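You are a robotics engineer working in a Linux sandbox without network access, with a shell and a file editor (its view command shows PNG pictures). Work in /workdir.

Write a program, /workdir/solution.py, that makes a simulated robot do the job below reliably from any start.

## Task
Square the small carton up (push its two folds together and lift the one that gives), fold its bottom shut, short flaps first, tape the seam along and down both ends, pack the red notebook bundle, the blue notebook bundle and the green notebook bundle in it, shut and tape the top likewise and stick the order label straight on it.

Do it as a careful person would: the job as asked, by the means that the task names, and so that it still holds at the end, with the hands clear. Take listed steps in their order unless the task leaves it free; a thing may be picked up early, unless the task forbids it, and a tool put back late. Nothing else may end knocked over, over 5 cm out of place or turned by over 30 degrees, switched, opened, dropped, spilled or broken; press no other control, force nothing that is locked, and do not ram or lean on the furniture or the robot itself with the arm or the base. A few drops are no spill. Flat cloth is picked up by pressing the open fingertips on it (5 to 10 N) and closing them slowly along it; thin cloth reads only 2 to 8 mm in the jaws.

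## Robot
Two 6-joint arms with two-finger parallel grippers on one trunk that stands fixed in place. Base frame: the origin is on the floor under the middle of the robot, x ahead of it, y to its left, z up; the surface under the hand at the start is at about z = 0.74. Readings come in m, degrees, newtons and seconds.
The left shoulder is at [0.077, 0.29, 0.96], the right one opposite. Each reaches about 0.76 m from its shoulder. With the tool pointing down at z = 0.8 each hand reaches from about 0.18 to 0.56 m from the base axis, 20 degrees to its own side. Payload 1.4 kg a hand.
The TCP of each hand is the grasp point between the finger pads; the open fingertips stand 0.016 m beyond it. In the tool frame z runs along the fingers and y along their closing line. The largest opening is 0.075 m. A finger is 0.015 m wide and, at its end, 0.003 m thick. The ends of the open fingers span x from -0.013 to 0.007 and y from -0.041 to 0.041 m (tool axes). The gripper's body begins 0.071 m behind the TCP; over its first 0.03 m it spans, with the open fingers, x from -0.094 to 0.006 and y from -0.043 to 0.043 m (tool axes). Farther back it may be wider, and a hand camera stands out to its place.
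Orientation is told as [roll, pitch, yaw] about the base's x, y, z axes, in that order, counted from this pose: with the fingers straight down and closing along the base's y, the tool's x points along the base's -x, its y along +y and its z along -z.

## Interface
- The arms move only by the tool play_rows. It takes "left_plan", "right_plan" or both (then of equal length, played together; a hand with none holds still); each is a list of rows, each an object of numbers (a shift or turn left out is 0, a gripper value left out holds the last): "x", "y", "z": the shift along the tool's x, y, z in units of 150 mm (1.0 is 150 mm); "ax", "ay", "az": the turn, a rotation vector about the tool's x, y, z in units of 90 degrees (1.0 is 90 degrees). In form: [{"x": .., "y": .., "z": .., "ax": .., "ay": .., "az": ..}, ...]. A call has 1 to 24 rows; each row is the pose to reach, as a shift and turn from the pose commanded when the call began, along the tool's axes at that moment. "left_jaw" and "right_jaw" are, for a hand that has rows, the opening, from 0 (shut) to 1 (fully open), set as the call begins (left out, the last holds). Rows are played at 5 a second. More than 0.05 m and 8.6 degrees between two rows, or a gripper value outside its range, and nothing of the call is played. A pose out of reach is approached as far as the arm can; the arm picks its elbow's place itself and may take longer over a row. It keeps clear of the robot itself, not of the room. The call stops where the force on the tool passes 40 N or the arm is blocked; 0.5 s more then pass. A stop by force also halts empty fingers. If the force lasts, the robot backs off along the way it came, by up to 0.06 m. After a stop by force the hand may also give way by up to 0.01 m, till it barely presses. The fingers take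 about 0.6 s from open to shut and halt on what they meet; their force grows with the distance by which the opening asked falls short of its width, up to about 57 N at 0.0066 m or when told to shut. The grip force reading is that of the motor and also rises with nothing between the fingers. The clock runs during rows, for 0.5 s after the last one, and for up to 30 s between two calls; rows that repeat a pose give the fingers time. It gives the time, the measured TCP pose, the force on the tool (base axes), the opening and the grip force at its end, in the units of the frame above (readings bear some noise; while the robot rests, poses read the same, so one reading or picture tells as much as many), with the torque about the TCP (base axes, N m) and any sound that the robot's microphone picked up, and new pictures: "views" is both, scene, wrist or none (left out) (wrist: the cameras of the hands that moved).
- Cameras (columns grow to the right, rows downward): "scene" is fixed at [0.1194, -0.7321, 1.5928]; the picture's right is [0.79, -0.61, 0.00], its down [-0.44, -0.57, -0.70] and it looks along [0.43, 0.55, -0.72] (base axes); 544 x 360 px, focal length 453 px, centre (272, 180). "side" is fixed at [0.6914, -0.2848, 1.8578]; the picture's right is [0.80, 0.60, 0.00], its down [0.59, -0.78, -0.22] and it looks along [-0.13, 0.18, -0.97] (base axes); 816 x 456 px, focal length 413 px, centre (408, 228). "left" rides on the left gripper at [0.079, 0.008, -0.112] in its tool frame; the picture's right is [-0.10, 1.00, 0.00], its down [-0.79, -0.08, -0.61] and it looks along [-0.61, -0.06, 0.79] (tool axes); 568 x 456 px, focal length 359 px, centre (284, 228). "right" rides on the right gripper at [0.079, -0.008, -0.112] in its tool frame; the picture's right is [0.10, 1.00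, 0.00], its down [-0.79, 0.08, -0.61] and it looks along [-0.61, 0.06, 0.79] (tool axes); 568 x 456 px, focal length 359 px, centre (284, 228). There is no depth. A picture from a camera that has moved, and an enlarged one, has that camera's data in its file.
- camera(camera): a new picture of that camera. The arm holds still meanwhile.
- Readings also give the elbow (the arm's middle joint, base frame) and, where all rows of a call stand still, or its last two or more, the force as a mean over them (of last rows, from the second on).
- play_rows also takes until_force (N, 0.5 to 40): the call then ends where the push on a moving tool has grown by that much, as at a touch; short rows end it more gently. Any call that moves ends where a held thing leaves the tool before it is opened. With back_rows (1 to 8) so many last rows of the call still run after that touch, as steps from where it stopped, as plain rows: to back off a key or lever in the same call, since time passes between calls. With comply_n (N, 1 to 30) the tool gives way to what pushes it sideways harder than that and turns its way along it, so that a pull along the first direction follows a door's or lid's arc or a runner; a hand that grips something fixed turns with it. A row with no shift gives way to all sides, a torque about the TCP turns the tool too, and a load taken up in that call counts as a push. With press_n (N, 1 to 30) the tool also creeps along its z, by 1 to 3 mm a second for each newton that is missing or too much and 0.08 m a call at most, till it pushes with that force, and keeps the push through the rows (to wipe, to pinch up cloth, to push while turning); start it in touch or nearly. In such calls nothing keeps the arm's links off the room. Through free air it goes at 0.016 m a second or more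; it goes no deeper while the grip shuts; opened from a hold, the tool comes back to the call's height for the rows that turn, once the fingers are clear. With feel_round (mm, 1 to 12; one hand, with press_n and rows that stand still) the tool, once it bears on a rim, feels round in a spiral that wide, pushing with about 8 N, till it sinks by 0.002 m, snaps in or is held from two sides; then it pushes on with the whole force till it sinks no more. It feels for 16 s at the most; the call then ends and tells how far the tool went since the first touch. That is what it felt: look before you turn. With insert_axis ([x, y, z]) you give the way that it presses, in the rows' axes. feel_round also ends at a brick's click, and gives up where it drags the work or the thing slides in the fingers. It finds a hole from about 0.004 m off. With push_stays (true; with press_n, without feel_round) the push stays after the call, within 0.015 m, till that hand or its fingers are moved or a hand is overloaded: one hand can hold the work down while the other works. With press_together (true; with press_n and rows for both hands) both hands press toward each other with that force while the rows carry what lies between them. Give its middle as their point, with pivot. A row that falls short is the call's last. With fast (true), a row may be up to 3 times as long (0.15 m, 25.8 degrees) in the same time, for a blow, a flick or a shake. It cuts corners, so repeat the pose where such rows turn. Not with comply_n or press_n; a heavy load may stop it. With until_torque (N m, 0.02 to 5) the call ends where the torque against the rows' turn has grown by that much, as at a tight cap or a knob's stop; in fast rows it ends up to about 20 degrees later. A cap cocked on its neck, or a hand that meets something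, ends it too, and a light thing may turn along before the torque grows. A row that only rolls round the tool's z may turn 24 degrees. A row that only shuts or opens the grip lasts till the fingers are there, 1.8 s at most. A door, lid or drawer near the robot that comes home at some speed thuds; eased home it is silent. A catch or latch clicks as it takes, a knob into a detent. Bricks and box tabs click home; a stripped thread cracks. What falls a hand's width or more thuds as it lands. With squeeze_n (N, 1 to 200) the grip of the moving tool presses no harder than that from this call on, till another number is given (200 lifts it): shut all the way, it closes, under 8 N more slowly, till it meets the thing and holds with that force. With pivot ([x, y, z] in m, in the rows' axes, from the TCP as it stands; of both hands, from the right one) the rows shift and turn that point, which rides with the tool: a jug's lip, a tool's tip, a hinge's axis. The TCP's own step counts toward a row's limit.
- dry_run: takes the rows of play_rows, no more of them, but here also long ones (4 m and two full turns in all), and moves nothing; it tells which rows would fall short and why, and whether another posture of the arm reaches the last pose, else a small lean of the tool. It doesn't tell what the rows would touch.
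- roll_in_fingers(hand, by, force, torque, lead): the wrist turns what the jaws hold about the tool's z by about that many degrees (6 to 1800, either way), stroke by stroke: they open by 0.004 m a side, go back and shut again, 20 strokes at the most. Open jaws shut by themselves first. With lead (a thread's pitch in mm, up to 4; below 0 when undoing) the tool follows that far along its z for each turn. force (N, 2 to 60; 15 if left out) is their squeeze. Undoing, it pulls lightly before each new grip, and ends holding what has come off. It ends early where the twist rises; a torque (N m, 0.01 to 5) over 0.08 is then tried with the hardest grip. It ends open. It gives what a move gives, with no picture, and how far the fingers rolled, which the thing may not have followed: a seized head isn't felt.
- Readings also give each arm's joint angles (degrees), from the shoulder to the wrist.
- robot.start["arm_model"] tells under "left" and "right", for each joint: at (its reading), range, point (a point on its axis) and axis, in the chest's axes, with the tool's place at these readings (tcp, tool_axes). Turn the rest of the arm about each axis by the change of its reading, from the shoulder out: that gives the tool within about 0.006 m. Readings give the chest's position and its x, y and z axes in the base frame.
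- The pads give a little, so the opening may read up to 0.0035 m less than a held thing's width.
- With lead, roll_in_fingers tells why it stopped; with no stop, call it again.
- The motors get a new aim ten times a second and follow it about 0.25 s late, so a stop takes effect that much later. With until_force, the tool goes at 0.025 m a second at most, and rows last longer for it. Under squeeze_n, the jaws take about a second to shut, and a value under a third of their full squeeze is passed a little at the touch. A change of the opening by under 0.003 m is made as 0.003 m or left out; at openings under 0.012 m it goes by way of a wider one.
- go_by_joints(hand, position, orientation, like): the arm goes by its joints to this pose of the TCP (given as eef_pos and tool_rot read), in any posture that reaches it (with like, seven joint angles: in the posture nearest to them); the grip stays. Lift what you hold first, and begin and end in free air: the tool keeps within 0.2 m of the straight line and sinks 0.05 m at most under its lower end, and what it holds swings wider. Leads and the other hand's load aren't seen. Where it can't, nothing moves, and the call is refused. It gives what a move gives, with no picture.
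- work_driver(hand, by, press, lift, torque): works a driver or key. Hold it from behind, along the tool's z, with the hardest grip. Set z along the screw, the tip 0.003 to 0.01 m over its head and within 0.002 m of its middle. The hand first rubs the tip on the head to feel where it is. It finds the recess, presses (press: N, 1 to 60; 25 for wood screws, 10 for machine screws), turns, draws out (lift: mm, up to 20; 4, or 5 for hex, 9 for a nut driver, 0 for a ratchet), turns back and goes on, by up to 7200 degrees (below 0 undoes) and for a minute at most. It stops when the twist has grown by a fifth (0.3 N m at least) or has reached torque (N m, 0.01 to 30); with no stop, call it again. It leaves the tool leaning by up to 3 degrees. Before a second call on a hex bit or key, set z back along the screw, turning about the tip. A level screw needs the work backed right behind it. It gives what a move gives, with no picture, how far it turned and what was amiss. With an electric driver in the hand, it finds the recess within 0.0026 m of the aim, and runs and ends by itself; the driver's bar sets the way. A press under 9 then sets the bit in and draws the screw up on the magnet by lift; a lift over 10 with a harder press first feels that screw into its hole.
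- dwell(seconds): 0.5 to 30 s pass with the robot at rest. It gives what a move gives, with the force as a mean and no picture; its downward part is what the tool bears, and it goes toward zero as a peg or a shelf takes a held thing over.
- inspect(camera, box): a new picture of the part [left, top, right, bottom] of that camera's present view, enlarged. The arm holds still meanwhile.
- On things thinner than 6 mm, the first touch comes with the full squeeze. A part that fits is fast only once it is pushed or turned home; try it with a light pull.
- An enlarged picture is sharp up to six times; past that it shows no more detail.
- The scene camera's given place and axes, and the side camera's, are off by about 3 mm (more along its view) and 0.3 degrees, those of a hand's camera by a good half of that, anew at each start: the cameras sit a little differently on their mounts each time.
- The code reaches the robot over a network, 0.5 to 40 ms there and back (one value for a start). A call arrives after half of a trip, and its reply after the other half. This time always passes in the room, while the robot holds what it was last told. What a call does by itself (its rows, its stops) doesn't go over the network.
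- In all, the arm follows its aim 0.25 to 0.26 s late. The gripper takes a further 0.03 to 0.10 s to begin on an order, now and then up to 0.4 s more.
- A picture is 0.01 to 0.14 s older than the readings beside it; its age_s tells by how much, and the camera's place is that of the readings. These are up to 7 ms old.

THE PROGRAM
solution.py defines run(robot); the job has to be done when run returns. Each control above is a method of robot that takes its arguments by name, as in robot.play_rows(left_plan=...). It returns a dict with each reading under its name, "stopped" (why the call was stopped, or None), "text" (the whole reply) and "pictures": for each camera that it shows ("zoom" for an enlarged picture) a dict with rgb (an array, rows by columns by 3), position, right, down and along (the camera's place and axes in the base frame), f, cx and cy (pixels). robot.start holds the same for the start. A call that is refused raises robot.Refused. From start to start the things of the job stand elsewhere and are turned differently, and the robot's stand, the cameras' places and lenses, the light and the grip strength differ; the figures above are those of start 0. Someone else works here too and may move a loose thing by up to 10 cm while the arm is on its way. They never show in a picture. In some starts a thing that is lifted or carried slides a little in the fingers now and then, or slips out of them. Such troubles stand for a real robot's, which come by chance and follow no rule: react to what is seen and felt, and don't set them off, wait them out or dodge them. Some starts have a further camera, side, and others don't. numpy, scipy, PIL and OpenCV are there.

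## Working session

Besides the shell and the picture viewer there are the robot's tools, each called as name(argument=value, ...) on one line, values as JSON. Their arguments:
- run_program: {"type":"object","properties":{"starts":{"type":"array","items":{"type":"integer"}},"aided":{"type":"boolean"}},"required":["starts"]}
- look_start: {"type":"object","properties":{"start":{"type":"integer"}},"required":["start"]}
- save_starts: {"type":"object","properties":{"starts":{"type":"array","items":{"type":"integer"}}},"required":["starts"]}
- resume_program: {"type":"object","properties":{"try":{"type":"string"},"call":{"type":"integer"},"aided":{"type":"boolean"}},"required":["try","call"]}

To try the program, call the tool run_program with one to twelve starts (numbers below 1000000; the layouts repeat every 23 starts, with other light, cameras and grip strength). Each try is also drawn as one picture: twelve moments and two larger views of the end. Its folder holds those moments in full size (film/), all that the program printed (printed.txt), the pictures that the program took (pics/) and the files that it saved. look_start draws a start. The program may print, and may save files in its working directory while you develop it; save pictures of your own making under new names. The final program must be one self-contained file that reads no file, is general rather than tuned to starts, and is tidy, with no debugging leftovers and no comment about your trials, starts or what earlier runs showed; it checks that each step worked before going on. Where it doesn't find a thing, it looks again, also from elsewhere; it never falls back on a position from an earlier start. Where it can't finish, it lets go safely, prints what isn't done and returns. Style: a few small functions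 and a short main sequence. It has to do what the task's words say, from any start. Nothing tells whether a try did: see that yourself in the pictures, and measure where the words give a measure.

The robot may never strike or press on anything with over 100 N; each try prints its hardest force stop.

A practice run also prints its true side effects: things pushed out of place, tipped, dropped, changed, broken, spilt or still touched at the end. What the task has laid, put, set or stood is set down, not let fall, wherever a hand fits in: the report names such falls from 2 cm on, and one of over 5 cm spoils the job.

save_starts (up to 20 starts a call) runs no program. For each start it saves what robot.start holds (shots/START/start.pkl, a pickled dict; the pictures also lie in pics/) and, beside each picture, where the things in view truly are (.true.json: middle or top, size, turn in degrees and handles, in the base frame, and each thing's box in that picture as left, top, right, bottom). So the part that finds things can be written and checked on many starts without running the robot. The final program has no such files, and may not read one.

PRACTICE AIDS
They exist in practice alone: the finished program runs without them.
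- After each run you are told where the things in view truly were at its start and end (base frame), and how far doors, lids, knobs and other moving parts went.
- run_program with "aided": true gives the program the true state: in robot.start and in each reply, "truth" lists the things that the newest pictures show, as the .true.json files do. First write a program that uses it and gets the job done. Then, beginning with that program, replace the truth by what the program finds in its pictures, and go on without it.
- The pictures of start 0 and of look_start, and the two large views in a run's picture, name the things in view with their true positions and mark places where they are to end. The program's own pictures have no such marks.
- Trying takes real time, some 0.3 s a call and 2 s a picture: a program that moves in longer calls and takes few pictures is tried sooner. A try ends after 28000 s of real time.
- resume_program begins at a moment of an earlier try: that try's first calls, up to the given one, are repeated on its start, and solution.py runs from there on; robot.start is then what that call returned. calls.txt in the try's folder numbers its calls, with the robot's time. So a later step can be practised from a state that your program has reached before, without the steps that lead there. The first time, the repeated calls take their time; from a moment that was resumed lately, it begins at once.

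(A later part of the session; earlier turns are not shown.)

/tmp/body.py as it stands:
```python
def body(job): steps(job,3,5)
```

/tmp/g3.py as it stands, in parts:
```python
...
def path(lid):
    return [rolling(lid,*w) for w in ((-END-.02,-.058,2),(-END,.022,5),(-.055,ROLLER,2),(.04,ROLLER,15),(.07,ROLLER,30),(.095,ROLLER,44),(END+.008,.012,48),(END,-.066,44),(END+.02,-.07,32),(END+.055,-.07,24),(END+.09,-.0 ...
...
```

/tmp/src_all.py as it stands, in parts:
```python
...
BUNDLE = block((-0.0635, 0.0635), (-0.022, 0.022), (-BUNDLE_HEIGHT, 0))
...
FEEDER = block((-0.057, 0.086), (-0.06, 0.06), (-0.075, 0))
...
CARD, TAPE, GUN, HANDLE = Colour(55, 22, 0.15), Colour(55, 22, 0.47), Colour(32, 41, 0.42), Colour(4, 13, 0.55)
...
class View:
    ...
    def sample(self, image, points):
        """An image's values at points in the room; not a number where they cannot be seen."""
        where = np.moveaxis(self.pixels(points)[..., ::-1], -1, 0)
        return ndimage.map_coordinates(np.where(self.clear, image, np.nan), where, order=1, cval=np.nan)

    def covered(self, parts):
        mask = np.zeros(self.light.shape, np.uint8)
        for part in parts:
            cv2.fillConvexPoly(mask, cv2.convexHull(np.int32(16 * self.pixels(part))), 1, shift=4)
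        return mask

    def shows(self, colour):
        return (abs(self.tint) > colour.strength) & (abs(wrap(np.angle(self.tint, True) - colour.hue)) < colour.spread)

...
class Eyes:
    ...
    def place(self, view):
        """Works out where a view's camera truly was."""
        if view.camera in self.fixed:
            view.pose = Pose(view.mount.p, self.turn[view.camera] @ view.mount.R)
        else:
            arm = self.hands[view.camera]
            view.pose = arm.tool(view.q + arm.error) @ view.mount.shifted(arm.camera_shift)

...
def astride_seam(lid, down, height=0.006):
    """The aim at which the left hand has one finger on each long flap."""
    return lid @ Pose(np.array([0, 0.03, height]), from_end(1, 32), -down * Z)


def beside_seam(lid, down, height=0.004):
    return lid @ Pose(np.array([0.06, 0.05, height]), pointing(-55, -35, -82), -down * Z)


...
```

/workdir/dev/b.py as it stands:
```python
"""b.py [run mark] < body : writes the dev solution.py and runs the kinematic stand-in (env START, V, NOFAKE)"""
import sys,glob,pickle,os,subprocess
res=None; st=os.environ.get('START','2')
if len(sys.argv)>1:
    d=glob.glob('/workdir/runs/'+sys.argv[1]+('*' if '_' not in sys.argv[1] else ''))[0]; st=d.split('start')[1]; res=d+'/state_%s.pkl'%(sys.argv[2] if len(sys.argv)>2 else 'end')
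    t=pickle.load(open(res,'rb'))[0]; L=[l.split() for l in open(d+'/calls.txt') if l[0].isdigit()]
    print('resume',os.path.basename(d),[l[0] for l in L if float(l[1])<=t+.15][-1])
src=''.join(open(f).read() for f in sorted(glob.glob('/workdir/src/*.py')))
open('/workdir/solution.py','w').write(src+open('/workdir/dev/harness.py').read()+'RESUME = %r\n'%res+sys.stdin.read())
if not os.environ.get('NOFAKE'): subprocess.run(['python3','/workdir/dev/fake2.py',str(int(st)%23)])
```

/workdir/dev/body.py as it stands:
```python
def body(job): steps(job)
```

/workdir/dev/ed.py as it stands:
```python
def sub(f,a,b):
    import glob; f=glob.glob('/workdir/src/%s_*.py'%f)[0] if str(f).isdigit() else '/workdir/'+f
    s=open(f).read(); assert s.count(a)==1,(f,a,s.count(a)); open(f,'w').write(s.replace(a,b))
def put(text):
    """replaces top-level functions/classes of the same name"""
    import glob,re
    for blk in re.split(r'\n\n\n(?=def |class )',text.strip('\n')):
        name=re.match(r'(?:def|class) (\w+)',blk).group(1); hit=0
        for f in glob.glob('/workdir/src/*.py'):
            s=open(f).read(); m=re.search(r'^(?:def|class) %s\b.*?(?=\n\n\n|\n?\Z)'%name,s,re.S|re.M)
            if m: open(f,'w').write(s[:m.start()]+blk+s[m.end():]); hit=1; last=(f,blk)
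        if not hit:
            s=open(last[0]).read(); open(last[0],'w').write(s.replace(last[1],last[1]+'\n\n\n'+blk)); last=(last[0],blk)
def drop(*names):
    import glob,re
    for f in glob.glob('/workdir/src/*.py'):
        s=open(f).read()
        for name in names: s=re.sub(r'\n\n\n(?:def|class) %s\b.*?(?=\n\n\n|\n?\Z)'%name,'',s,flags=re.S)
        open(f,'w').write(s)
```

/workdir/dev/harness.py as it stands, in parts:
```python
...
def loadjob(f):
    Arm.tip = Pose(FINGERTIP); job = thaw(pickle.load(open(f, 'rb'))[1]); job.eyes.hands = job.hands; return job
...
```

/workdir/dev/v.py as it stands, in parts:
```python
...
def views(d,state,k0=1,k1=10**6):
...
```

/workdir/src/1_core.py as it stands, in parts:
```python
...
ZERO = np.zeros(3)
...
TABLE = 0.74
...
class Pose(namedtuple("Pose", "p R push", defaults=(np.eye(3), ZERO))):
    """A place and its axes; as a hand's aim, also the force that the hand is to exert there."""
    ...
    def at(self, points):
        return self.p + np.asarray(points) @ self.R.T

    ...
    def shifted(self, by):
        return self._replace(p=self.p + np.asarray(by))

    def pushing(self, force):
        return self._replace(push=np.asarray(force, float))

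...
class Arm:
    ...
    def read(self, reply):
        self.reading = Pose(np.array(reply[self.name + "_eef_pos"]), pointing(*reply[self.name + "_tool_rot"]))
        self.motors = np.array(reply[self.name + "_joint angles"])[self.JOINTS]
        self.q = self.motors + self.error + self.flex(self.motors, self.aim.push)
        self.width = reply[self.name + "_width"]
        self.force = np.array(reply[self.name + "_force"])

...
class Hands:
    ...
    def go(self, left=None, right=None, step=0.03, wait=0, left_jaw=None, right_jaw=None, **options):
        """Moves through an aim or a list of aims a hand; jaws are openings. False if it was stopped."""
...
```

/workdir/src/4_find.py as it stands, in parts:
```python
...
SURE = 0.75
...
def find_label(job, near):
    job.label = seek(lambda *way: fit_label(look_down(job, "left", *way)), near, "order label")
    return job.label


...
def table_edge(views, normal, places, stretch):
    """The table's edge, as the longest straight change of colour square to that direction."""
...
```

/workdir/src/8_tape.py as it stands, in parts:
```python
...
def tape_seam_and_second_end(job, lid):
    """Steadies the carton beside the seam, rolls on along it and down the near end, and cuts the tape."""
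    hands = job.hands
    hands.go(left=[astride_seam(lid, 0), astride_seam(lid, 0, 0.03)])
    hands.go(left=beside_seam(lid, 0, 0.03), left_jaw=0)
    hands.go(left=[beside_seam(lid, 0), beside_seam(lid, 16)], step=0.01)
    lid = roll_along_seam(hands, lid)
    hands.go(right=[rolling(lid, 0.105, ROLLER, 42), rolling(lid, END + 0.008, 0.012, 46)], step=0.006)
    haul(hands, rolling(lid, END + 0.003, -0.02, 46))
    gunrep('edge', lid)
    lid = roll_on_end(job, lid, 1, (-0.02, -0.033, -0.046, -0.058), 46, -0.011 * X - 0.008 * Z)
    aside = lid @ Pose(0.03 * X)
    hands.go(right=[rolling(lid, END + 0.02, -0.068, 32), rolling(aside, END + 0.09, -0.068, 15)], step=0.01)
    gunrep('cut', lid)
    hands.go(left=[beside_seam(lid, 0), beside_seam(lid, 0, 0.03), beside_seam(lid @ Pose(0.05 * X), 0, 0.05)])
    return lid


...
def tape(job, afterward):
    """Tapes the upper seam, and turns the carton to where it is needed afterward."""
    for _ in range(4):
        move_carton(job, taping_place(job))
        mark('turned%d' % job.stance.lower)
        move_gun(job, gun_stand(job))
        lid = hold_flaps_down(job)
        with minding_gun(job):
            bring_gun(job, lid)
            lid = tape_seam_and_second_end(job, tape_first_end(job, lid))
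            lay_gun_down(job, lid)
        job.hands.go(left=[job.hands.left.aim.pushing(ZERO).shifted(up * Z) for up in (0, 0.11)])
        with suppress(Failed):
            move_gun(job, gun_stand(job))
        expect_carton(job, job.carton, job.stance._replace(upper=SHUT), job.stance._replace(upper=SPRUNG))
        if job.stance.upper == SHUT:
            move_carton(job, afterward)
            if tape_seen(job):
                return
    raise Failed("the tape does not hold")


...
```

```bash
cd /workdir && python3 - <<'E'
import sys; sys.path.insert(0,'dev')
from ed import *
sub(8,"beside_seam(lid @ Pose(0.05 * X), 0, 0.05)])","beside_seam(lid @ Pose(0.045 * X), 0, 0.04)])")
sub(8,"job.hands.go(left=[job.hands.left.aim.pushing(ZERO).shifted(up * Z) for up in (0, 0.11)])","job.hands.go(left=[job.hands.left.aim.pushing(ZERO).shifted(up * Z) for up in (0, 0.04)] + [astride_seam(lid, 0, 0.12)])")
E
python3 dev/b.py 091_start131 3 < /tmp/body.py | cut -c1-150 | grep -v "relaxed right"; START=14 python3 dev/b.py < dev/body.py | cut -c1-150;  NOFAKE=1 python3 dev/b.py 091_start131 3 < /tmp/body.py
```

```text
fake 16 t=273
    gun table tape_bottom>tape>bring_gun -17.5 [1471] 
    carton right tape_bottom>tape>bring_gun -8.9 [1471] 
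    carton right tape_bottom>tape>lay_gun_down 19.3 [1504] 
    relaxed left tape_bottom>tape 10 [1634] [47. 48. 24. 66. 95.  7.]
    relaxed left tape_bottom>tape>expect_carton>carton_views>view_from_side>look 4.73 [518] [46. 47. 24. 68. 94.  6.]
resume 091_start131 159
fake 14 t=824
    relaxed right square_up>move_gun>carry_gun>take_gun>pick 8.7 [854] [-36.  78.  24.  43.  62. -41.]
    relaxed right square_up>move_gun>carry_gun 8.32 [991] [-36.  79.  24.  42.  62. -42.]
    gun right square_up>open_flat>open_up>touch_folds 2.99 [1126] 
    relaxed right square_up>open_flat>bend_past_square 7.68 [1199] [-33.  41.  56.  85.  45. -11.]
    relaxed right stand_upside_down>tip_over>roll_carton 15.2 [1227] [-14.  42.  48.  85.  55.  -6.]
    relaxed left stand_upside_down>tip_over>roll_carton 4.85 [1227] [15. 54. 28. 85. 55. 22.]
    relaxed right stand_upside_down>tip_over>expect_carton>carton_views>view_from_side>look 10.1 [518] [-14.  40.  50.  85.  55.  -8.]
    relaxed right shut_flaps>fold_long_flaps 8.22 [1419] [ -1.  52.  31.  85.  37. -81.]
    relaxed right tape_bottom>tape>move_carton>turn_carton 14.8 [1273] [ -6.  57.  24.  75.  30. -53.]
    relaxed right tape_bottom>tape>move_carton>turn_carton>expect_carton>carton_views>view_from_side>look 9.72 [518] [ -7.  56.  24.  76.  30. -53.]
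    gun table tape_bottom>tape>bring_gun -17.5 [1471] 
    carton right tape_bottom>tape>bring_gun -8.9 [1471] 
    carton right tape_bottom>tape>lay_gun_down 19.3 [1504] 
    relaxed left tape_bottom>tape 10.4 [1634] [47. 48. 24. 66. 94.  7.]
    relaxed left tape_bottom>tape>expect_carton>carton_views>view_from_side>look 4.94 [518] [46. 47. 24. 69. 94.  6.]
    relaxed right stand_upright>tip_over>roll_carton 10.8 [1218] [-16.  57.  36.  85.  55. -12.]
    relaxed left stand_upright>tip_over>roll_carton 5.05 [1220] [25. 69. 24. 64. 59. 33.]
    relaxed left pack_bundles>pack 10.8 [1677] [18. 41. 33. 85. 92. 12.]
    relaxed left pack_bundles>pack>set_down 8.16 [876] [46. 62. 24. 79. 97. 45.]
    relaxed left pack_bundles>pack>set_down>let_go 9.01 [870] [46. 59. 24. 79. 97. 45.]
    relaxed right tape_top>tape>move_carton>turn_carton 9.11 [1273] [ -6.  65.  24.  77.  31. -61.]
    relaxed right tape_top>tape>move_carton>turn_carton>expect_carton>carton_views>view_from_side>look 4.34 [518] [ -6.  64.  24.  79.  32. -61.]
    gun table tape_top>tape>bring_gun -17.5 [1471] 
    carton right tape_top>tape>bring_gun -8.9 [1471] 
    carton right tape_top>tape>lay_gun_down 19.3 [1504] 
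    feeder left label_carton>take_label>pinch_label 7.75 [1719] 
    feeder left label_carton>take_label -0.142 [1735] 
    relaxed right label_carton>stick_label 6.36 [1768] [  -5.   44.   51.   85.   66. -104.]
    relaxed right put_gun_back>move_gun>carry_gun 8.32 [991] [-36.  79.  24.  42.  62. -42.]
    relaxed right put_gun_back>move_gun>carry_gun>set_down 7.9 [876] [-36.  82.  24.  40.  62. -42.]
resume 091_start131 159
```

resume_program(try="091_start131", call=159, aided=true)

```text
start 131: the program ran to its end; ended at 630 s after 252 calls; force stops 0; side effects: none; picture: runs/092_start131/film.png
truly, at the start (base frame, m): notebook bundle middle [0.428, 0.045, 0.786], turned -137.0 degrees; small carton inside top [0.458, -0.169, 0.823], turned -122.0 degrees; notebook bundle middle [0.328, 0.266, 0.786], turned 31.0 degrees; notebook bundle middle [0.54, 0.195, 0.786], turned -73.0 degrees; order label middle [0.587, 0.069, 0.815], turned -84.0 degrees; small carton back bottom flap middle [0.334, -0.28, 0.751], turned to 0.0 degrees (shut 90.0, open 0.0); small carton front bottom flap middle [0.419, -0.144, 0.742], turned to 0.0 degrees (shut 90.0, open 0.0); small carton left bottom flap middle [0.438, -0.121, 0.748], turned to 0.0 degrees (shut 90.0, open 0.0); small carton right bottom flap middle [0.321, -0.307, 0.745], turned to -0.0 degrees (shut 90.0, open 0.0); small carton back wall middle [0.416, -0.331, 0.751], turned to 178.0 degrees (shut 90.0, open 0.0); small carton left wall middle [0.516, -0.17, 0.748], turned to 2.0 degrees (shut 90.0, open 0.0); small carton right wall middle [0.4, -0.356, 0.745], turned to 2.0 degrees (shut 90.0, open 0.0); label feeder middle [0.613, 0.072, 0.777], turned -84.0 degrees
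truly, at the end (base frame, m): small carton middle [0.291, -0.163, 0.876], turned -86.0 degrees; notebook bundle middle [0.475, 0.322, 0.786], turned -89.0 degrees; small carton inside top [0.373, -0.158, 0.926], turned -86.0 degrees; notebook bundle middle [0.328, 0.266, 0.786], turned 31.0 degrees; notebook bundle middle [0.54, 0.195, 0.786], turned -73.0 degrees; order label middle [0.587, 0.069, 0.815], turned -84.0 degrees; small carton left bottom flap middle [0.367, -0.09, 0.928], turned to 90.0 degrees (shut 90.0, open 0.0); small carton left wall middle [0.366, -0.05, 0.876], turned to 87.8 degrees (shut 90.0, open 0.0); small carton right bottom flap middle [0.379, -0.232, 0.928], turned to 90.0 degrees (shut 90.0, open 0.0); small carton right wall middle [0.38, -0.273, 0.876], turned to 87.8 degrees (shut 90.0, open 0.0); small carton front bottom flap middle [0.332, -0.161, 0.932], turned to 90.2 degrees (shut 90.0, open 0.0); small carton back bottom flap middle [0.414, -0.162, 0.932], turned to 90.2 degrees (shut 90.0, open 0.0); small carton left top flap middle [0.366, -0.05, 0.784], turned to 0.8 degrees (shut 90.0, open 0.0); small carton right top flap middle [0.38, -0.273, 0.784], turned to 0.2 degrees (shut 90.0, open 0.0); small carton back wall middle [0.455, -0.159, 0.876], turned to 92.2 degrees (shut 90.0, open 0.0); red tape gun middle [0.352, -0.645, 0.769], turned 18.0 degrees
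truly, parts that move: small carton back bottom flap turns from 90 (shut) to 0 (open) degrees: 0 at the start, 0 to 90.3 on the way, 90.2 at the end; small carton front bottom flap turns from 90 (shut) to 0 (open) degrees: 0 at the start, 0 to 90.3 on the way, 90.2 at the end; small carton left bottom flap turns from 90 (shut) to 0 (open) degrees: 0 at the start, -0.3 to 115.6 on the way, 90 at the end; small carton right bottom flap turns from 90 (shut) to 0 (open) degrees: -0 at the start, -0 to 115.2 on the way, 90 at the end; small carton back wall turns from 90 (shut) to 0 (open) degrees: 178 at the start, 45 to 178 on the way, 92.2 at the end; small carton left wall turns from 90 (shut) to 0 (open) degrees: 2 at the start, 2 to 135 on the way, 87.8 at the end; small carton right wall turns from 90 (shut) to 0 (open) degrees: 2 at the start, 2 to 135 on the way, 87.8 at the end; small carton back top flap turns from 90 (shut) to 0 (open) degrees: 0 at the start, -4.7 to 4.5 on the way, 0.2 at the end
```

```bash
cd /workdir && python3 - <<'E'
import sys; sys.path.insert(0,'dev')
from ed import *
sub(8,"[astride_seam(lid, 0, 0.12)])","[astride_seam(lid, 0, 0.095)])")
from lib import *
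import collections
D=collections.defaultdict(list)
for f in sorted(glob.glob('runs/0[7-9]*/state_1.pkl')):
    j=loadjob(f); n=int(f.split('start')[1].split('/')[0]); D[n%23].append('%s:%.3f/%.3f'%(f[5:8]+'_'+str(n),j.near_edge,j.left_edge))
for k in sorted(D): print(k,*D[k])
E
grep -E "find_carton|^tape|NOTE" runs/092*/log.txt | cut -c1-130
```

```text
0 076_115:0.282/0.390 090_138:0.284/0.388
1 076_116:0.282/0.388 090_139:0.278/0.382 091_139:0.278/0.382
2 080_117:0.230/0.384 090_140:0.234/0.390
3 080_118:0.232/0.390 084_118:0.232/0.390 090_141:0.232/0.390
4 080_119:0.282/0.390 091_142:0.282/0.390
5 080_120:0.232/0.344 084_120:0.232/0.344 091_143:0.234/0.342
6 080_121:0.230/0.388 091_144:0.234/0.386
7 080_122:0.282/0.488
8 073_100:0.282/0.436 080_123:0.284/0.436 084_123:0.284/0.436
9 073_101:0.230/0.290 084_124:0.234/0.294 087_124:0.234/0.294
10 073_102:0.280/0.436 084_125:0.282/0.438
11 073_103:0.234/0.488 084_126:0.234/0.488
12 074_104:0.284/0.390 075_104:0.284/0.392 084_127:0.284/0.392
13 074_105:0.286/0.296 075_105:0.284/0.296 087_128:0.282/0.292
14 074_106:0.388/0.392 075_106:0.388/0.390 076_106:0.390/0.394 080_129:0.380/0.390 084_129:0.380/0.392 087_129:0.368/0.390
15 074_107:0.228/0.330 075_107:0.228/0.332 076_107:0.230/0.332 087_130:0.234/0.332
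16 075_108:0.232/0.390 087_131:0.232/0.242 090_131:0.232/0.240 091_131:0.230/0.390
17 075_109:0.282/0.342 087_132:0.286/0.346
18 075_110:0.234/0.330 087_133:0.234/0.328
19 075_111:0.228/0.438 076_111:0.228/0.436 087_134:0.234/0.436
20 076_112:0.282/0.442 090_135:0.280/0.442
21 076_113:0.232/0.258 090_136:0.232/0.486
22 076_114:0.288/0.292 090_137:0.286/0.292 091_137:0.286/0.290
  find_carton 256s (0.426 -0.215 1.5) skew -2.0 True true [ 0.429 -0.214  0.824] [2.0] lw=87
  find_carton 289s (0.373 -0.115 4.0) skew -5.4 True true [ 0.377 -0.117  0.876] [5.0] lw=85
  find_carton 318s (0.385 -0.045 0.5) skew -0.2 True true [ 0.387 -0.046  0.876] [1.0] lw=89
  find_carton 377s (0.390 -0.046 -2.5) skew -4.0 True true [ 0.392 -0.048  0.876] [-2.0] kbf=50 fbf=52 lbf=88 lw=87 rbf=88
  find_carton 404s (0.475 -0.121 51.4) skew -1.1 True true [ 0.475 -0.121  0.876] [52.0] kbf=50 fbf=52 lbf=88 lw=87 rbf=88
  NOTE 481 heard snap None
  NOTE 498 stopped in row 12 (right the held thing left the tool; the commanded pose is now the measured one stopped in row 12 (ri
  find_carton 575s (0.474 -0.120 51.5) skew -1.5 True true [ 0.475 -0.121  0.876] [52.0] kbf=90 fbf=90 lbf=90 lw=87 rbf=90
  NOTE 584 right hand out of reach, row 2 (row 2: the arm can't take that pose from this posture; short by 0.018 m and 2.0 degrees
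  find_carton 605s (0.380 -0.170 7.0) skew -0.1 True true [ 0.383 -0.168  0.876] [8.0] kbf=90 fbf=90 lbf=90 lw=87 rbf=90
  find_carton 627s (0.371 -0.161 2.8) skew -2.0 True true [ 0.373 -0.162  0.876] [4.0] kbf=90 fbf=90 lbf=90 lw=87 rbf=90
tape [30 29 30 29 29 29 28 29 30 31 32 33 33 35 20 20 21]  kbf=90 fbf=90 lbf=90 lw=87 rbf=90 [ 0.373 -0.162  0.876] (4.0, 90) l [0
```

```bash
cd /workdir && cat > /tmp/te.py <<'E'
import sys; sys.path.insert(0,'/workdir/dev')
from v import *
def score(views, normal, places, stretch):
    line = TABLE * Z + places[:, None, None] * normal + stretch[:, None] * (X + Y - normal)
    changes = []
    for view in views:
        images = (np.where(ndimage.binary_dilation(view.shows(CARD)), np.nan, view.light), view.light, view.tint.real, view.tint.imag)
        inner, outer = (np.array([view.sample(image, line + side * 0.004 * (X - Y)) for image in images]) for side in (1, -1))
        changes.append(np.tanh(8 * abs(inner - outer)[1:].sum(0)) + 0 * inner[0])
    changes = np.hstack(changes)
    s=np.nansum(changes, 1) / (np.isfinite(changes).sum(1) + 30)
    k=np.argmax(s); o=np.where(abs(places-places[k])>.025,s,0); return '%.3f(%.2f) 2nd %.3f(%.2f)'%(places[k],s[k],places[np.argmax(o)],o.max())
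for d in sorted(glob.glob('/workdir/runs/09[01]*')):
    if not os.path.exists(d+'/hist.pkl'): continue
    d=os.path.basename(d); job,V=views(d,'1',1,30); V=[v for v in V if 'survey' in v.stack and 'find_gun' not in v.stack]
    a=(Y,np.arange(0.24, 0.6, 0.002), np.arange(0.3, 0.8, 0.01)); b=(X, np.arange(0.19, 0.45, 0.002), np.arange(-0.6, 0.3, 0.01))
    r=[score(V,*a)]
    for v in V: v.clear&=v.covered([p.at(1.3*BUNDLE+.015*Z) for p in job.bundles.values()]+[job.label.at(1.1*FEEDER)])==0
    print(d,len(V),r[0],'|',score(V,*a),'|',score(V,*b))
E
python3 /tmp/te.py
```

```text
090_start131 12 0.250(0.52) 2nd 0.284(0.48) | 0.458(0.09) 2nd 0.508(0.08) | 0.234(0.82) 2nd 0.426(0.43)
090_start135 13 0.314(0.56) 2nd 0.286(0.53) | 0.442(0.29) 2nd 0.472(0.19) | 0.280(0.81) 2nd 0.338(0.60)
090_start136 13 0.250(0.54) 2nd 0.310(0.52) | 0.482(0.32) 2nd 0.508(0.21) | 0.234(0.86) 2nd 0.334(0.55)
090_start137 13 0.276(0.41) 2nd 0.302(0.40) | 0.284(0.16) 2nd 0.590(0.13) | 0.286(0.86) 2nd 0.254(0.49)
090_start138 12 0.240(0.41) 2nd 0.504(0.37) | 0.380(0.26) 2nd 0.406(0.21) | 0.284(0.85) 2nd 0.448(0.46)
090_start139 12 0.242(0.54) 2nd 0.380(0.54) | 0.380(0.37) 2nd 0.548(0.25) | 0.282(0.80) 2nd 0.256(0.50)
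090_start140 13 0.240(0.52) 2nd 0.372(0.42) | 0.372(0.33) 2nd 0.502(0.24) | 0.232(0.83) 2nd 0.288(0.64)
090_start141 12 0.272(0.49) 2nd 0.244(0.48) | 0.452(0.13) 2nd 0.412(0.10) | 0.232(0.79) 2nd 0.304(0.50)
091_start137 13 0.298(0.41) 2nd 0.272(0.41) | 0.284(0.16) 2nd 0.598(0.14) | 0.284(0.85) 2nd 0.258(0.49)
091_start139 12 0.244(0.52) 2nd 0.270(0.49) | 0.374(0.30) 2nd 0.532(0.23) | 0.282(0.81) 2nd 0.256(0.49)
091_start142 12 0.304(0.61) 2nd 0.342(0.58) | 0.416(0.16) 2nd 0.460(0.14) | 0.282(0.87) 2nd 0.330(0.52)
091_start144 12 0.244(0.57) 2nd 0.270(0.43) | 0.382(0.40) 2nd 0.408(0.28) | 0.230(0.83) 2nd 0.288(0.70)
```

```bash
cd /workdir && sed -i "s/views(d,'1',1,30)/views(d,'1',1,75)/" /tmp/te.py && python3 /tmp/te.py
```

```text
090_start131 26 0.240(0.52) 2nd 0.392(0.50) | 0.392(0.52) 2nd 0.498(0.32) | 0.232(0.86) 2nd 0.414(0.51)
090_start135 26 0.442(0.65) 2nd 0.314(0.55) | 0.442(0.56) 2nd 0.514(0.35) | 0.280(0.87) 2nd 0.338(0.56)
090_start136 26 0.486(0.59) 2nd 0.288(0.53) | 0.486(0.57) 2nd 0.530(0.31) | 0.232(0.88) 2nd 0.334(0.54)
090_start137 28 0.292(0.64) 2nd 0.508(0.55) | 0.292(0.61) 2nd 0.508(0.54) | 0.286(0.92) 2nd 0.328(0.59)
090_start138 26 0.388(0.62) 2nd 0.240(0.47) | 0.390(0.58) 2nd 0.498(0.37) | 0.284(0.91) 2nd 0.448(0.51)
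090_start139 26 0.382(0.72) 2nd 0.240(0.51) | 0.382(0.71) 2nd 0.518(0.36) | 0.278(0.85) 2nd 0.446(0.57)
090_start140 26 0.390(0.63) 2nd 0.240(0.49) | 0.390(0.58) 2nd 0.498(0.39) | 0.234(0.89) 2nd 0.288(0.61)
090_start141 26 0.390(0.61) 2nd 0.244(0.56) | 0.390(0.54) 2nd 0.494(0.36) | 0.232(0.83) 2nd 0.446(0.57)
091_start137 28 0.290(0.62) 2nd 0.498(0.54) | 0.290(0.60) 2nd 0.498(0.53) | 0.284(0.91) 2nd 0.326(0.58)
091_start139 26 0.382(0.66) 2nd 0.240(0.49) | 0.382(0.65) 2nd 0.524(0.36) | 0.278(0.84) 2nd 0.446(0.57)
091_start142 26 0.390(0.66) 2nd 0.314(0.58) | 0.392(0.69) 2nd 0.494(0.33) | 0.282(0.83) 2nd 0.330(0.41)
091_start144 27 0.386(0.68) 2nd 0.246(0.55) | 0.386(0.70) 2nd 0.492(0.42) | 0.234(0.90) 2nd 0.288(0.66)
```

```bash
cd /workdir && cat dev/final.py && grep -n "def survey" -A60 src/4_find.py && grep -n "def near_edge" -A28 src/4_find.py && grep -n "def left_edge" -A22 src/4_find.py
```

```text
"""writes the final solution.py: the sources without development calls"""
import glob,re
src=''.join(open(f).read() for f in sorted(glob.glob('/workdir/src/*.py')))
src=re.sub(r'^ +(log|mark|gunrep|gunlog)\(.*\n','',src,flags=re.M)
src=re.sub(r'^ +self\.heard .*\n','',src,flags=re.M)
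compile(src,'s','exec'); open('/workdir/solution.py','w').write(src); print(src.count('\n'),'lines')
185:def survey(job):
186-    """Finds the edges of the table and all the things on it."""
187-    views = gauge_robot(job) + [look_down(job, "left", np.array([x, y, TABLE + BUNDLE_HEIGHT]))
188-                                for x, y in ((0.36, 0.02), (0.56, 0.05), (0.52, 0.27), (0.36, 0.27))]
189-    job.near_edge = table_edge(views, X, np.arange(0.19, 0.45, 0.002), np.arange(-0.6, 0.3, 0.01))
190-    job.left_edge = table_edge(views, Y, np.arange(0.24, 0.6, 0.002), np.arange(0.3, 0.8, 0.01))
191-    for colour in BUNDLE_COLOURS:
192-        place, sureness = surest(fit_bundle(view, colour) for view in views[-4:])
193-        job.bundles[colour] = place if sureness > SURE else find_bundle(job, colour, place.p)
194-    place, sureness = surest(map(fit_label, views[-4:]))
195-    job.label = place if sureness > SURE else find_label(job, place.p)
196-    rest(job, "left")
197-    job.gun_home = find_gun(job, job.flat.p + [0.06, -0.38, 0])
198-
199-
200-def rest(job, name):
201-    """Takes a hand up and aside."""
202-    job.hands.swing(name, Pose(np.array([0.33, 0.22 if name == "left" else -0.45, 1.03]), pointing(0, -20)))
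```

```bash
cd /workdir && python3 - <<'E'
p='src/4_find.py'
s=open(p).read()
a='''    job.near_edge = table_edge(views, X, np.arange(0.19, 0.45, 0.002), np.arange(-0.6, 0.3, 0.01))
    job.left_edge = table_edge(views, Y, np.arange(0.24, 0.6, 0.002), np.arange(0.3, 0.8, 0.01))
'''
assert a in s
s=s.replace(a,'')
b='''    job.label = place if sureness > SURE else find_label(job, place.p)
'''
s=s.replace(b,b+'''    found = [place.at(1.3 * BUNDLE + 0.015 * Z) for place in job.bundles.values()] + [job.label.at(1.1 * FEEDER)]
    for view in views:
        view.clear &= view.covered(found) == 0
'''+a.replace('0.24, 0.6,','0.24, 0.496,'))
open(p,'w').write(s)
E
cat /tmp/te.py 2>/dev/null | head -30; python3 dev/final.py; cat src/1_core.py src/2_shapes.py
```

```text
import sys; sys.path.insert(0,'/workdir/dev')
from v import *
def score(views, normal, places, stretch):
    line = TABLE * Z + places[:, None, None] * normal + stretch[:, None] * (X + Y - normal)
    changes = []
    for view in views:
        images = (np.where(ndimage.binary_dilation(view.shows(CARD)), np.nan, view.light), view.light, view.tint.real, view.tint.imag)
        inner, outer = (np.array([view.sample(image, line + side * 0.004 * (X - Y)) for image in images]) for side in (1, -1))
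        changes.append(np.tanh(8 * abs(inner - outer)[1:].sum(0)) + 0 * inner[0])
    changes = np.hstack(changes)
    s=np.nansum(changes, 1) / (np.isfinite(changes).sum(1) + 30)
    k=np.argmax(s); o=np.where(abs(places-places[k])>.025,s,0); return '%.3f(%.2f) 2nd %.3f(%.2f)'%(places[k],s[k],places[np.argmax(o)],o.max())
for d in sorted(glob.glob('/workdir/runs/09[01]*')):
    if not os.path.exists(d+'/hist.pkl'): continue
    d=os.path.basename(d); job,V=views(d,'1',1,75); V=[v for v in V if 'survey' in v.stack and 'find_gun' not in v.stack]
    a=(Y,np.arange(0.24, 0.6, 0.002), np.arange(0.3, 0.8, 0.01)); b=(X, np.arange(0.19, 0.45, 0.002), np.arange(-0.6, 0.3, 0.01))
    r=[score(V,*a)]
    for v in V: v.clear&=v.covered([p.at(1.3*BUNDLE+.015*Z) for p in job.bundles.values()]+[job.label.at(1.1*FEEDER)])==0
    print(d,len(V),r[0],'|',score(V,*a),'|',score(V,*b))
1779 lines
"""Makes up a small carton, packs three notebook bundles in it, tapes it shut and labels it.

Lengths are in metres, angles in degrees and forces in newtons.
"""
import re
from collections import namedtuple
from contextlib import contextmanager, suppress
from functools import partial
from itertools import product, starmap

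import cv2
import numpy as np
from scipy import ndimage
from scipy.optimize import least_squares, lsq_linear
from scipy.spatial.transform import Rotation

X, Y, Z = np.eye(3)
ZERO = np.zeros(3)
SIDE = {"left": 1, "right": -1}
TABLE = 0.74
FINGERTIP = 0.014 * Z
WIDE = 0.075


class Failed(Exception):
    """A step did not work."""


class Slipped(Failed):
    """What a hand carried has left its fingers."""


# ---------------------------------------------------------------- geometry

def sin(angle):
    return np.sin(np.radians(angle))


def cos(angle):
    return np.cos(np.radians(angle))


def norm(v):
    return np.linalg.norm(v, axis=-1)


def unit(v):
    return np.asarray(v, float) / norm(v)


def heading(v):
    return np.degrees(np.arctan2(v[1], v[0]))


def wrap(angle, period=360):
    return (angle + period / 2) % period - period / 2


def rot(axis, angle):
    return cv2.Rodrigues(np.radians(angle) * axis)[0]


def rotvec(R):
    return Rotation.from_matrix(R).as_rotvec(degrees=True)


def axes(z, x):
    """Axes with the given z, and x as near to the given one as can be."""
    y = unit(np.cross(z, x))
    return np.column_stack([np.cross(y, unit(z)), y, unit(z)])


def pointing(roll=0.0, pitch=0.0, yaw=0.0):
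    """The axes of a tool that is turned from straight down about x, then y, then z."""
    return rot(Z, yaw) @ rot(Y, pitch) @ rot(X, roll) @ np.diag([-1.0, 1.0, -1.0])


class Pose(namedtuple("Pose", "p R push", defaults=(np.eye(3), ZERO))):
    """A place and its axes; as a hand's aim, also the force that the hand is to exert there."""

    def __matmul__(self, other):
        return Pose(self.at(other.p), self.R @ other.R, self.R @ other.push)

    def at(self, points):
        return self.p + np.asarray(points) @ self.R.T

    def local(self, points):
        return (np.asarray(points) - self.p) @ self.R

    def inverse(self):
        return Pose(self.local(ZERO), self.R.T)

    def shifted(self, by):
        return self._replace(p=self.p + np.asarray(by))

    def pushing(self, force):
        return self._replace(push=np.asarray(force, float))

    def toward(self, other, t):
        return Pose(self.p + t * (other.p - self.p), self.R @ rot(rotvec(self.R.T @ other.R), t),
                    self.push + t * (other.push - self.push))

    def steps_to(self, other, length, angle):
        return max(norm(other.p - self.p) / length, norm(rotvec(self.R.T @ other.R)) / angle)

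    @property
    def yaw(self):
        return heading(self.R[:, 0])


def on_table(x, y, yaw, height=0.0):
    return Pose(np.array([x, y, TABLE + height]), rot(Z, yaw))


def block(*spans):
    """The corners of a block that spans these x, y and z."""
    return np.array(list(product(*spans)), float)


def outline(corners):
    """The corners of a piece, and points on the lines between them."""
    return (corners[:, None] + 2 * corners).reshape(-1, 3) / 3


def outside(points, corners):
    """How far points lie outside a block (below zero inside it)."""
    over = np.maximum(corners.min(0) - points, points - corners.max(0))
    return norm(np.maximum(over, 0)) + np.minimum(over.max(-1), 0)


# ---------------------------------------------------------------- arms

class Arm:
    """One arm: its kinematics, the errors of its joints and what it has last been told.

    Aims are those of its tip: the fingertip, or a point of the thing that it holds.
    """
    STIFFNESS = np.radians([50, 70, 70, 12, 9, 9])
    FRICTION_LAG = np.array([0.35, 0.55, 0.52, 0.65, 0.47, 0.37])
    PLAY = np.array([0.08, 0.08, 0.08, 0.2, 0.3, 0.3])
    JOINTS = [0, 1, 3, 4, 5, 6]
    STRAIGHT_ELBOW = 21
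    USUAL = np.array([21, 36, 99, 45, 90, 21])

    def __init__(self, name, start):
        model, chest = start["arm_model"][name], np.array(start["chest position"])
        self.name = name
        self.rest, self.limits, points, hinges = (np.array(model[key], float)[self.JOINTS]
                                                  for key in ("at", "range", "point", "axis"))
        self.limits[2, 0] = self.STRAIGHT_ELBOW
        self.points, self.hinges = points + chest, hinges / norm(hinges)[:, None]
        self.rest_tool = Pose(model["tcp"] + chest, axes(model["tool_axes"][2], model["tool_axes"][0]))
        self.error, self.shift, self.camera_shift, self.lag = np.zeros(6), ZERO, ZERO, np.zeros(6)
        self.tip, self.weight, self.weight_at, self.aim = Pose(FINGERTIP), 0.0, ZERO, self.rest_tool
        self.read(start)
        self.rebase()

    def chain(self, q):
        """The tool's pose, and each joint's point and axis, at these joint angles."""
        link, points, hinges = Pose(self.shift), [], []
        for point, hinge, angle in zip(self.points, self.hinges, q - self.rest):
            points.append(link.at(point))
            hinges.append(link.R @ hinge)
            turn = link.R @ rot(hinge, angle)
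            link = Pose(points[-1] - turn @ point, turn)
        return link @ self.rest_tool, np.array(points), np.array(hinges)

    def tool(self, q):
        return self.chain(q)[0]

    def working(self, q):
        return self.tool(q) @ self.tip

    def solve(self, aim, q, tip=None, margin=3.0):
        """Joint angles near q that reach the aim; at a joint's limit its place counts before its axes."""
        low, high = self.limits.T + self.error + [[margin], [-margin]]
        weight = 0.2
        for _ in range(50):
            if np.any((q < low + 0.01) | (q > high - 0.01)):
                weight = 0.03
            tool, points, hinges = self.chain(q)
            place = tool @ (tip or self.tip)
            miss = np.r_[aim.p - place.p, weight * np.radians(rotvec(aim.R @ place.R.T))]
            jacobian = np.vstack([np.cross(hinges, place.p - points).T, weight * hinges.T])
            step = lsq_linear(np.vstack([jacobian, 0.017 * np.eye(6)]), np.degrees(np.r_[miss, np.zeros(6)]),
                              (low - q, high - q), method="bvls").x
            if abs(step).max() < 0.02:
                break
            q = q + step * min(1, 12 / abs(step).max())
        return q

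    def posture(self, aim):
        """Joint angles for an aim, wherever the arm is now."""
        base = heading(aim.p - self.points[0]) * self.hinges[0, 2]
        tries = [self.solve(aim, np.array([base, 20, 95, 30, 90, roll])) for roll in (0, -80, 80)]
        return min(tries, key=lambda q: round(self.working(q).steps_to(aim, 0.002, 2)))

    def strain(self, aim):
        """How far an aim is out of reach, in millimetres or degrees."""
        return self.working(self.posture(aim)).steps_to(aim, 0.001, 1)

    def read(self, reply):
        self.reading = Pose(np.array(reply[self.name + "_eef_pos"]), pointing(*reply[self.name + "_tool_rot"]))
        self.motors = np.array(reply[self.name + "_joint angles"])[self.JOINTS]
        self.q = self.motors + self.error + self.flex(self.motors, self.aim.push)
        self.width = reply[self.name + "_width"]
        self.force = np.array(reply[self.name + "_force"])

    def rebase(self):
        """After a stop, the robot counts rows from about where the hand is."""
        self.told, self.aim_q, self.aim = self.reading.shifted(self.shift), self.q, self.now
        self.told_q, self.trim, self.adrift = self.motors, np.zeros(6), True

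    def anchor(self):
        """After a move through free air, what the hand is off its aim shows where rows truly count from."""
        self.told, self.adrift = self.tool(self.q) @ self.tool(self.aim_q).inverse() @ self.told, False
        self.told_q = self.solve(self.told, self.told_q, Pose(ZERO), margin=-5)

    def correct(self, error, miss, camera_shift):
        """Takes on the errors of the joints, of the tool's place over the table and of the camera's mount."""
        self.q, self.aim_q = self.q + error - self.error, self.aim_q + error - self.error
        self.shift = miss + self.tool(self.USUAL).p - self.tool(self.USUAL + error + self.flex(self.USUAL, ZERO)).p
        self.error, self.camera_shift = error, camera_shift
        self.told, self.aim = self.tool(self.told_q), self.working(self.aim_q)

    @property
    def now(self):
        return self.working(self.q)

    def carry(self, weight=0.0, weight_at=ZERO, tip=Pose(FINGERTIP)):
        """Says what the hand holds, in the tool's axes; without arguments, nothing."""
        self.weight, self.weight_at, self.tip, self.trim = weight, weight_at, tip, np.zeros(6)
        self.aim = self.working(self.aim_q)

    def lead(self, q, push, own_weight=0.0):
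        """How far ahead of q the soft joints have to be told, to bear their load and to push."""
        tool, points, hinges = self.chain(q)
        loads = ((self.tip.p, push), (self.weight_at, self.weight * Z), ((-0.03, 0, -0.1), own_weight * Z))
        return sum(np.cross(hinges, tool.at(at) - points) @ force for at, force in loads) / self.STIFFNESS

    def flex(self, q, push):
        """How far the gears give beyond what the motors read, by bending and by their play."""
        lead = self.lead(q, push, own_weight=7.0)
        return -0.05 * lead - self.PLAY * np.tanh(3 * lead * self.STIFFNESS)

    def orders(self, aims):
        """For each aim: itself, its joint angles, the lag by friction and the joint angles to ask for."""
        q, lag = self.aim_q, self.lag
        for aim in aims:
            before, q = q, self.solve(aim, q)
            if self.working(q).steps_to(aim, 0.008, 45) > 1:
                raise Failed(f"the {self.name} hand cannot reach {aim.p.round(2)}")
            lag = np.clip(lag + 4 * (q - before), -self.FRICTION_LAG, self.FRICTION_LAG)
            asked = q - self.error - self.flex(q, aim.push) + lag + self.trim + self.lead(q, aim.push)
            yield aim, q, lag, np.clip(asked, self.limits[:, 0] + 1.5, self.limits[:, 1] - 1.5)

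    def row(self, asked):
        change = self.told.inverse() @ self.tool(asked)
        values = np.r_[change.p / 0.15, rotvec(change.R) / 90]
        return dict(zip(("x", "y", "z", "ax", "ay", "az"), values.tolist()))


class Hands:
    """Moves the two arms."""

    def __init__(self, robot):
        self.robot = robot
        self.left, self.right = Arm("left", robot.start), Arm("right", robot.start)
        self.heard = ""

    def __getitem__(self, name):
        return getattr(self, name)

    def go(self, left=None, right=None, step=0.03, wait=0, left_jaw=None, right_jaw=None, **options):
        """Moves through an aim or a list of aims a hand; jaws are openings. False if it was stopped."""
        ways = {arm: [arm.aim] + ([way] if isinstance(way, Pose) else list(way))
                for arm, way in ((self.left, left), (self.right, right)) if way is not None}
        aims = {arm: [] for arm in ways}
        for k in range(1, min(map(len, ways.values()))):
            count = int(max(max(way[k - 1].steps_to(way[k], step, 7), norm(way[k].push - way[k - 1].push) / 2.5)
                            for way in ways.values()) * 0.999) + 1
            for arm, way in ways.items():
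                aims[arm] += [way[k - 1].toward(way[k], (i + 1) / count) for i in range(count)]
        jaws = {"left_jaw": left_jaw, "right_jaw": right_jaw}
        options.update({key: float(width / WIDE) for key, width in jaws.items() if width is not None})
        orders = {arm: list(arm.orders(way + way[-1:] * wait)) for arm, way in aims.items()}
        for _ in range(60):
            orders = self.subdivide(orders)
            played = self.play({arm: rows[:24] for arm, rows in orders.items()}, options)
            if played is None:
                return False
            orders = {arm: rows[played:] for arm, rows in orders.items()}
            if not all(orders.values()):
                return True
        raise Failed("an arm cannot go the way that it should")

    @staticmethod
    def subdivide(orders):
        """Puts in more rows where the step between two is longer than the robot takes."""
        rows, last = {arm: [] for arm in orders}, {arm: arm.told_q for arm in orders}
        for together in zip(*orders.values()):
            count = int(max(arm.tool(last[arm]).steps_to(arm.tool(order[3]), 0.044, 7.7)
                            for arm, order in zip(orders, together))) + 1
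            for arm, order in zip(orders, together):
                rows[arm] += [(*order[:3], q) for q in np.linspace(last[arm], order[3], count + 1)[1:]]
                last[arm] = order[3]
        return rows

    def play(self, orders, options):
        """Tells how many rows are done; nothing if the arms cannot go on."""
        plans = {arm.name + "_plan": [arm.row(order[3]) for order in rows] for arm, rows in orders.items()}
        reply = self.robot.play_rows(**plans, **options)
        self.heard += reply.get("heard") or ""
        short = re.search(r"out of reach.*?rows? (\d+)", reply["text"])
        for arm, rows in orders.items():
            played = int(short[1]) if short else len(rows)
            arm.aim, arm.aim_q, arm.lag, arm.told_q = rows[played - 1]
            arm.told = arm.tool(arm.told_q)
        for arm in (self.left, self.right):
            arm.read(reply)
            if reply["stopped"] or f"{arm.name} hand out of reach" in reply["text"]:
                arm.rebase()
        for arm in orders:
            if arm.weight and arm.width < 0.008:
                arm.carry()
                raise Slipped(f"something slipped out of the {arm.name} hand")
        stop = re.search(r"stopped in row (\d+)", reply["text"])
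        if not stop:
            return played
        if "left the tool" in reply["text"]:
            return int(stop[1]) - 1

    def both(self, pairs, **options):
        return self.go(*zip(*pairs), **options)

    def swing(self, name, aim, **options):
        """Goes to an aim through free air, each joint turning evenly."""
        arm = self[name]
        goal = arm.posture(aim)
        way = np.linspace(arm.aim_q, goal, int(abs(goal - arm.aim_q).max() / 5) + 2)[1:]
        arm.trim = np.zeros(6)
        if self.go(**{name: [arm.working(q) for q in way]}, **{"step": 0.04, **options}) and arm.adrift and len(way) > 2:
            arm.anchor()

    def grip(self, name, width, **options):
        """Sets the jaws where the hand is, and tells the opening that they come to."""
        self.go(**{name: self[name].aim, name + "_jaw": width}, wait=3, **options)
        return self[name].width

    def settle(self, *names):
        """In free air, takes out what these hands are still off their aims."""
        for name in 3 * names:
            arm = self[name]
            if arm.now.steps_to(arm.working(arm.aim_q), 0.0015, 1.0) > 1:
                arm.trim = arm.trim + np.clip(0.8 * (arm.aim_q - arm.q), -3, 3)
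                self.go(**{name: arm.aim})


# ---------------------------------------------------------------- shapes

FLAT_CARTON = [block((-0.1335, 0.1335), (-0.028, 0.188), (0, 0.0035)), block((-0.056, 0.056), (-0.1915, 0.1915), (0.002, 0.007)),
               block((-0.1335, 0.1335), (-0.188, 0.028), (0.006, 0.012)), block((-0.130, 0.130), (-0.188, 0.188), (0.003, 0.009))]
HALF_WIDTH, HALF_LENGTH, HALF_HEIGHT, FLAP = 0.0835, 0.1135, 0.056, 0.08
MOUTH = block((-0.076, 0.076), (-0.106, 0.106), (HALF_HEIGHT + FLAP - 0.006,))
UNDER_LID = block((-HALF_WIDTH, HALF_WIDTH), (-HALF_LENGTH, HALF_LENGTH), (-0.2, 0.03))
ROBOT_STAND = block((-0.06, 0.18), (-0.42, 0.42), (0.82, 0.893))
BUNDLE_HEIGHT, LABEL_HEIGHT, GUN_HEIGHT = 0.093, 0.075, 0.029
BUNDLE = block((-0.0635, 0.0635), (-0.022, 0.022), (-BUNDLE_HEIGHT, 0))
LABEL = block((-0.057, 0.057), (-0.038, 0.038), (0,))
FEEDER = block((-0.057, 0.086), (-0.06, 0.06), (-0.075, 0))
GUN_HANDLE = block((-0.29, -0.163), (0.0335, 0.0535), (-0.016, 0.016))
GUN_ROLLER, GUN_HUB, GUN_MIDDLE, GUN_TAIL = np.array([(0.003, 0.009, 0), (-0.103, 0.063, 0), (-0.125, 0.05, 0), (-0.24, 0.0435, 0)])
ROLLER = 0.0125
GUN_ROLL, GUN_TIP = (hub + [(radius * cos(a), radius * sin(a), z) for a in range(0, 360, 20) for z in (-0.024, 0.024)]
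                     for hub, radius in ((GUN_HUB, 0.054), (GUN_ROLLER, ROLLER)))
GUN_PLATE = np.array([(x, y, -0.028) for x, y in ((-0.179, 0.025), (-0.179, 0.08), (-0.074, 0.08), (0.005, 0.013), (0, 0.005))])


def carton_plates(skew, upper, lower):
    """Walls and flaps about the carton's middle: x across it, y along the seam.

    upper: how far the front, left, back and right flaps are folded in; lower: those beneath.
    """
    posts = np.array([(a * HALF_WIDTH * cos(skew), b * HALF_LENGTH + a * HALF_WIDTH * sin(skew), 0)
                      for a, b in ((-1, -1), (-1, 1), (1, 1), (1, -1), (-1, -1))])
    plates = []
    for k, angle in enumerate(upper):
        edge = posts[k:k + 2]
        along = unit(edge[1] - edge[0])
        plates.append(np.vstack([edge + HALF_HEIGHT * Z, edge - HALF_HEIGHT * Z]))
        for up, fold in ((Z, angle), (-Z, lower)):
            hinge = edge + np.outer([0.005, -0.005], along) + up * (HALF_HEIGHT - 0.004 * (k % 2))
            plates.append(np.vstack([hinge, hinge + FLAP * (cos(fold) * up + sin(fold) * np.cross(along, Z))]))
    return plates


def hand_parts(width):
    """The fingers, body and camera of a hand as convex pieces, in the tool's axes."""
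    finger = np.vstack([block((-0.005, 0.005), (0, 0.003), (0.016,)), block((-0.02,), (0, 0.007), (-0.006,)),
                        block((-0.094, 0.007), (-0.002, 0.023), (-0.055, -0.071))]) + width / 2 * Y
    return [finger, finger * [1, -1, 1], block((-0.094, 0.006), (-0.046, 0.046), (-0.065, -0.105)),
            block((-0.076, -0.012), (-0.032, 0.032), (-0.105, -0.16)),
            block((0, 0.07), (-0.012, 0.012), (-0.118, -0.132)), block((0.066, 0.107), (-0.024, 0.024), (-0.103, -0.145))]


def arm_parts(arm, q, width):
    """The hand and the links of an arm as convex pieces, from the fingers to the shoulder."""
    tool, joints, hinges = arm.chain(q)
    links = [Pose(joints[k], axes(joints[k + 1] - joints[k], hinges[k])).at(
        block((-half, half), (-half, half), (-half, norm(joints[k + 1] - joints[k]) + half)))
        for k, half in ((4, 0.036), (3, 0.036), (2, 0.046), (1, 0.046))]
    return [tool.at(part) for part in hand_parts(width)] + links
```

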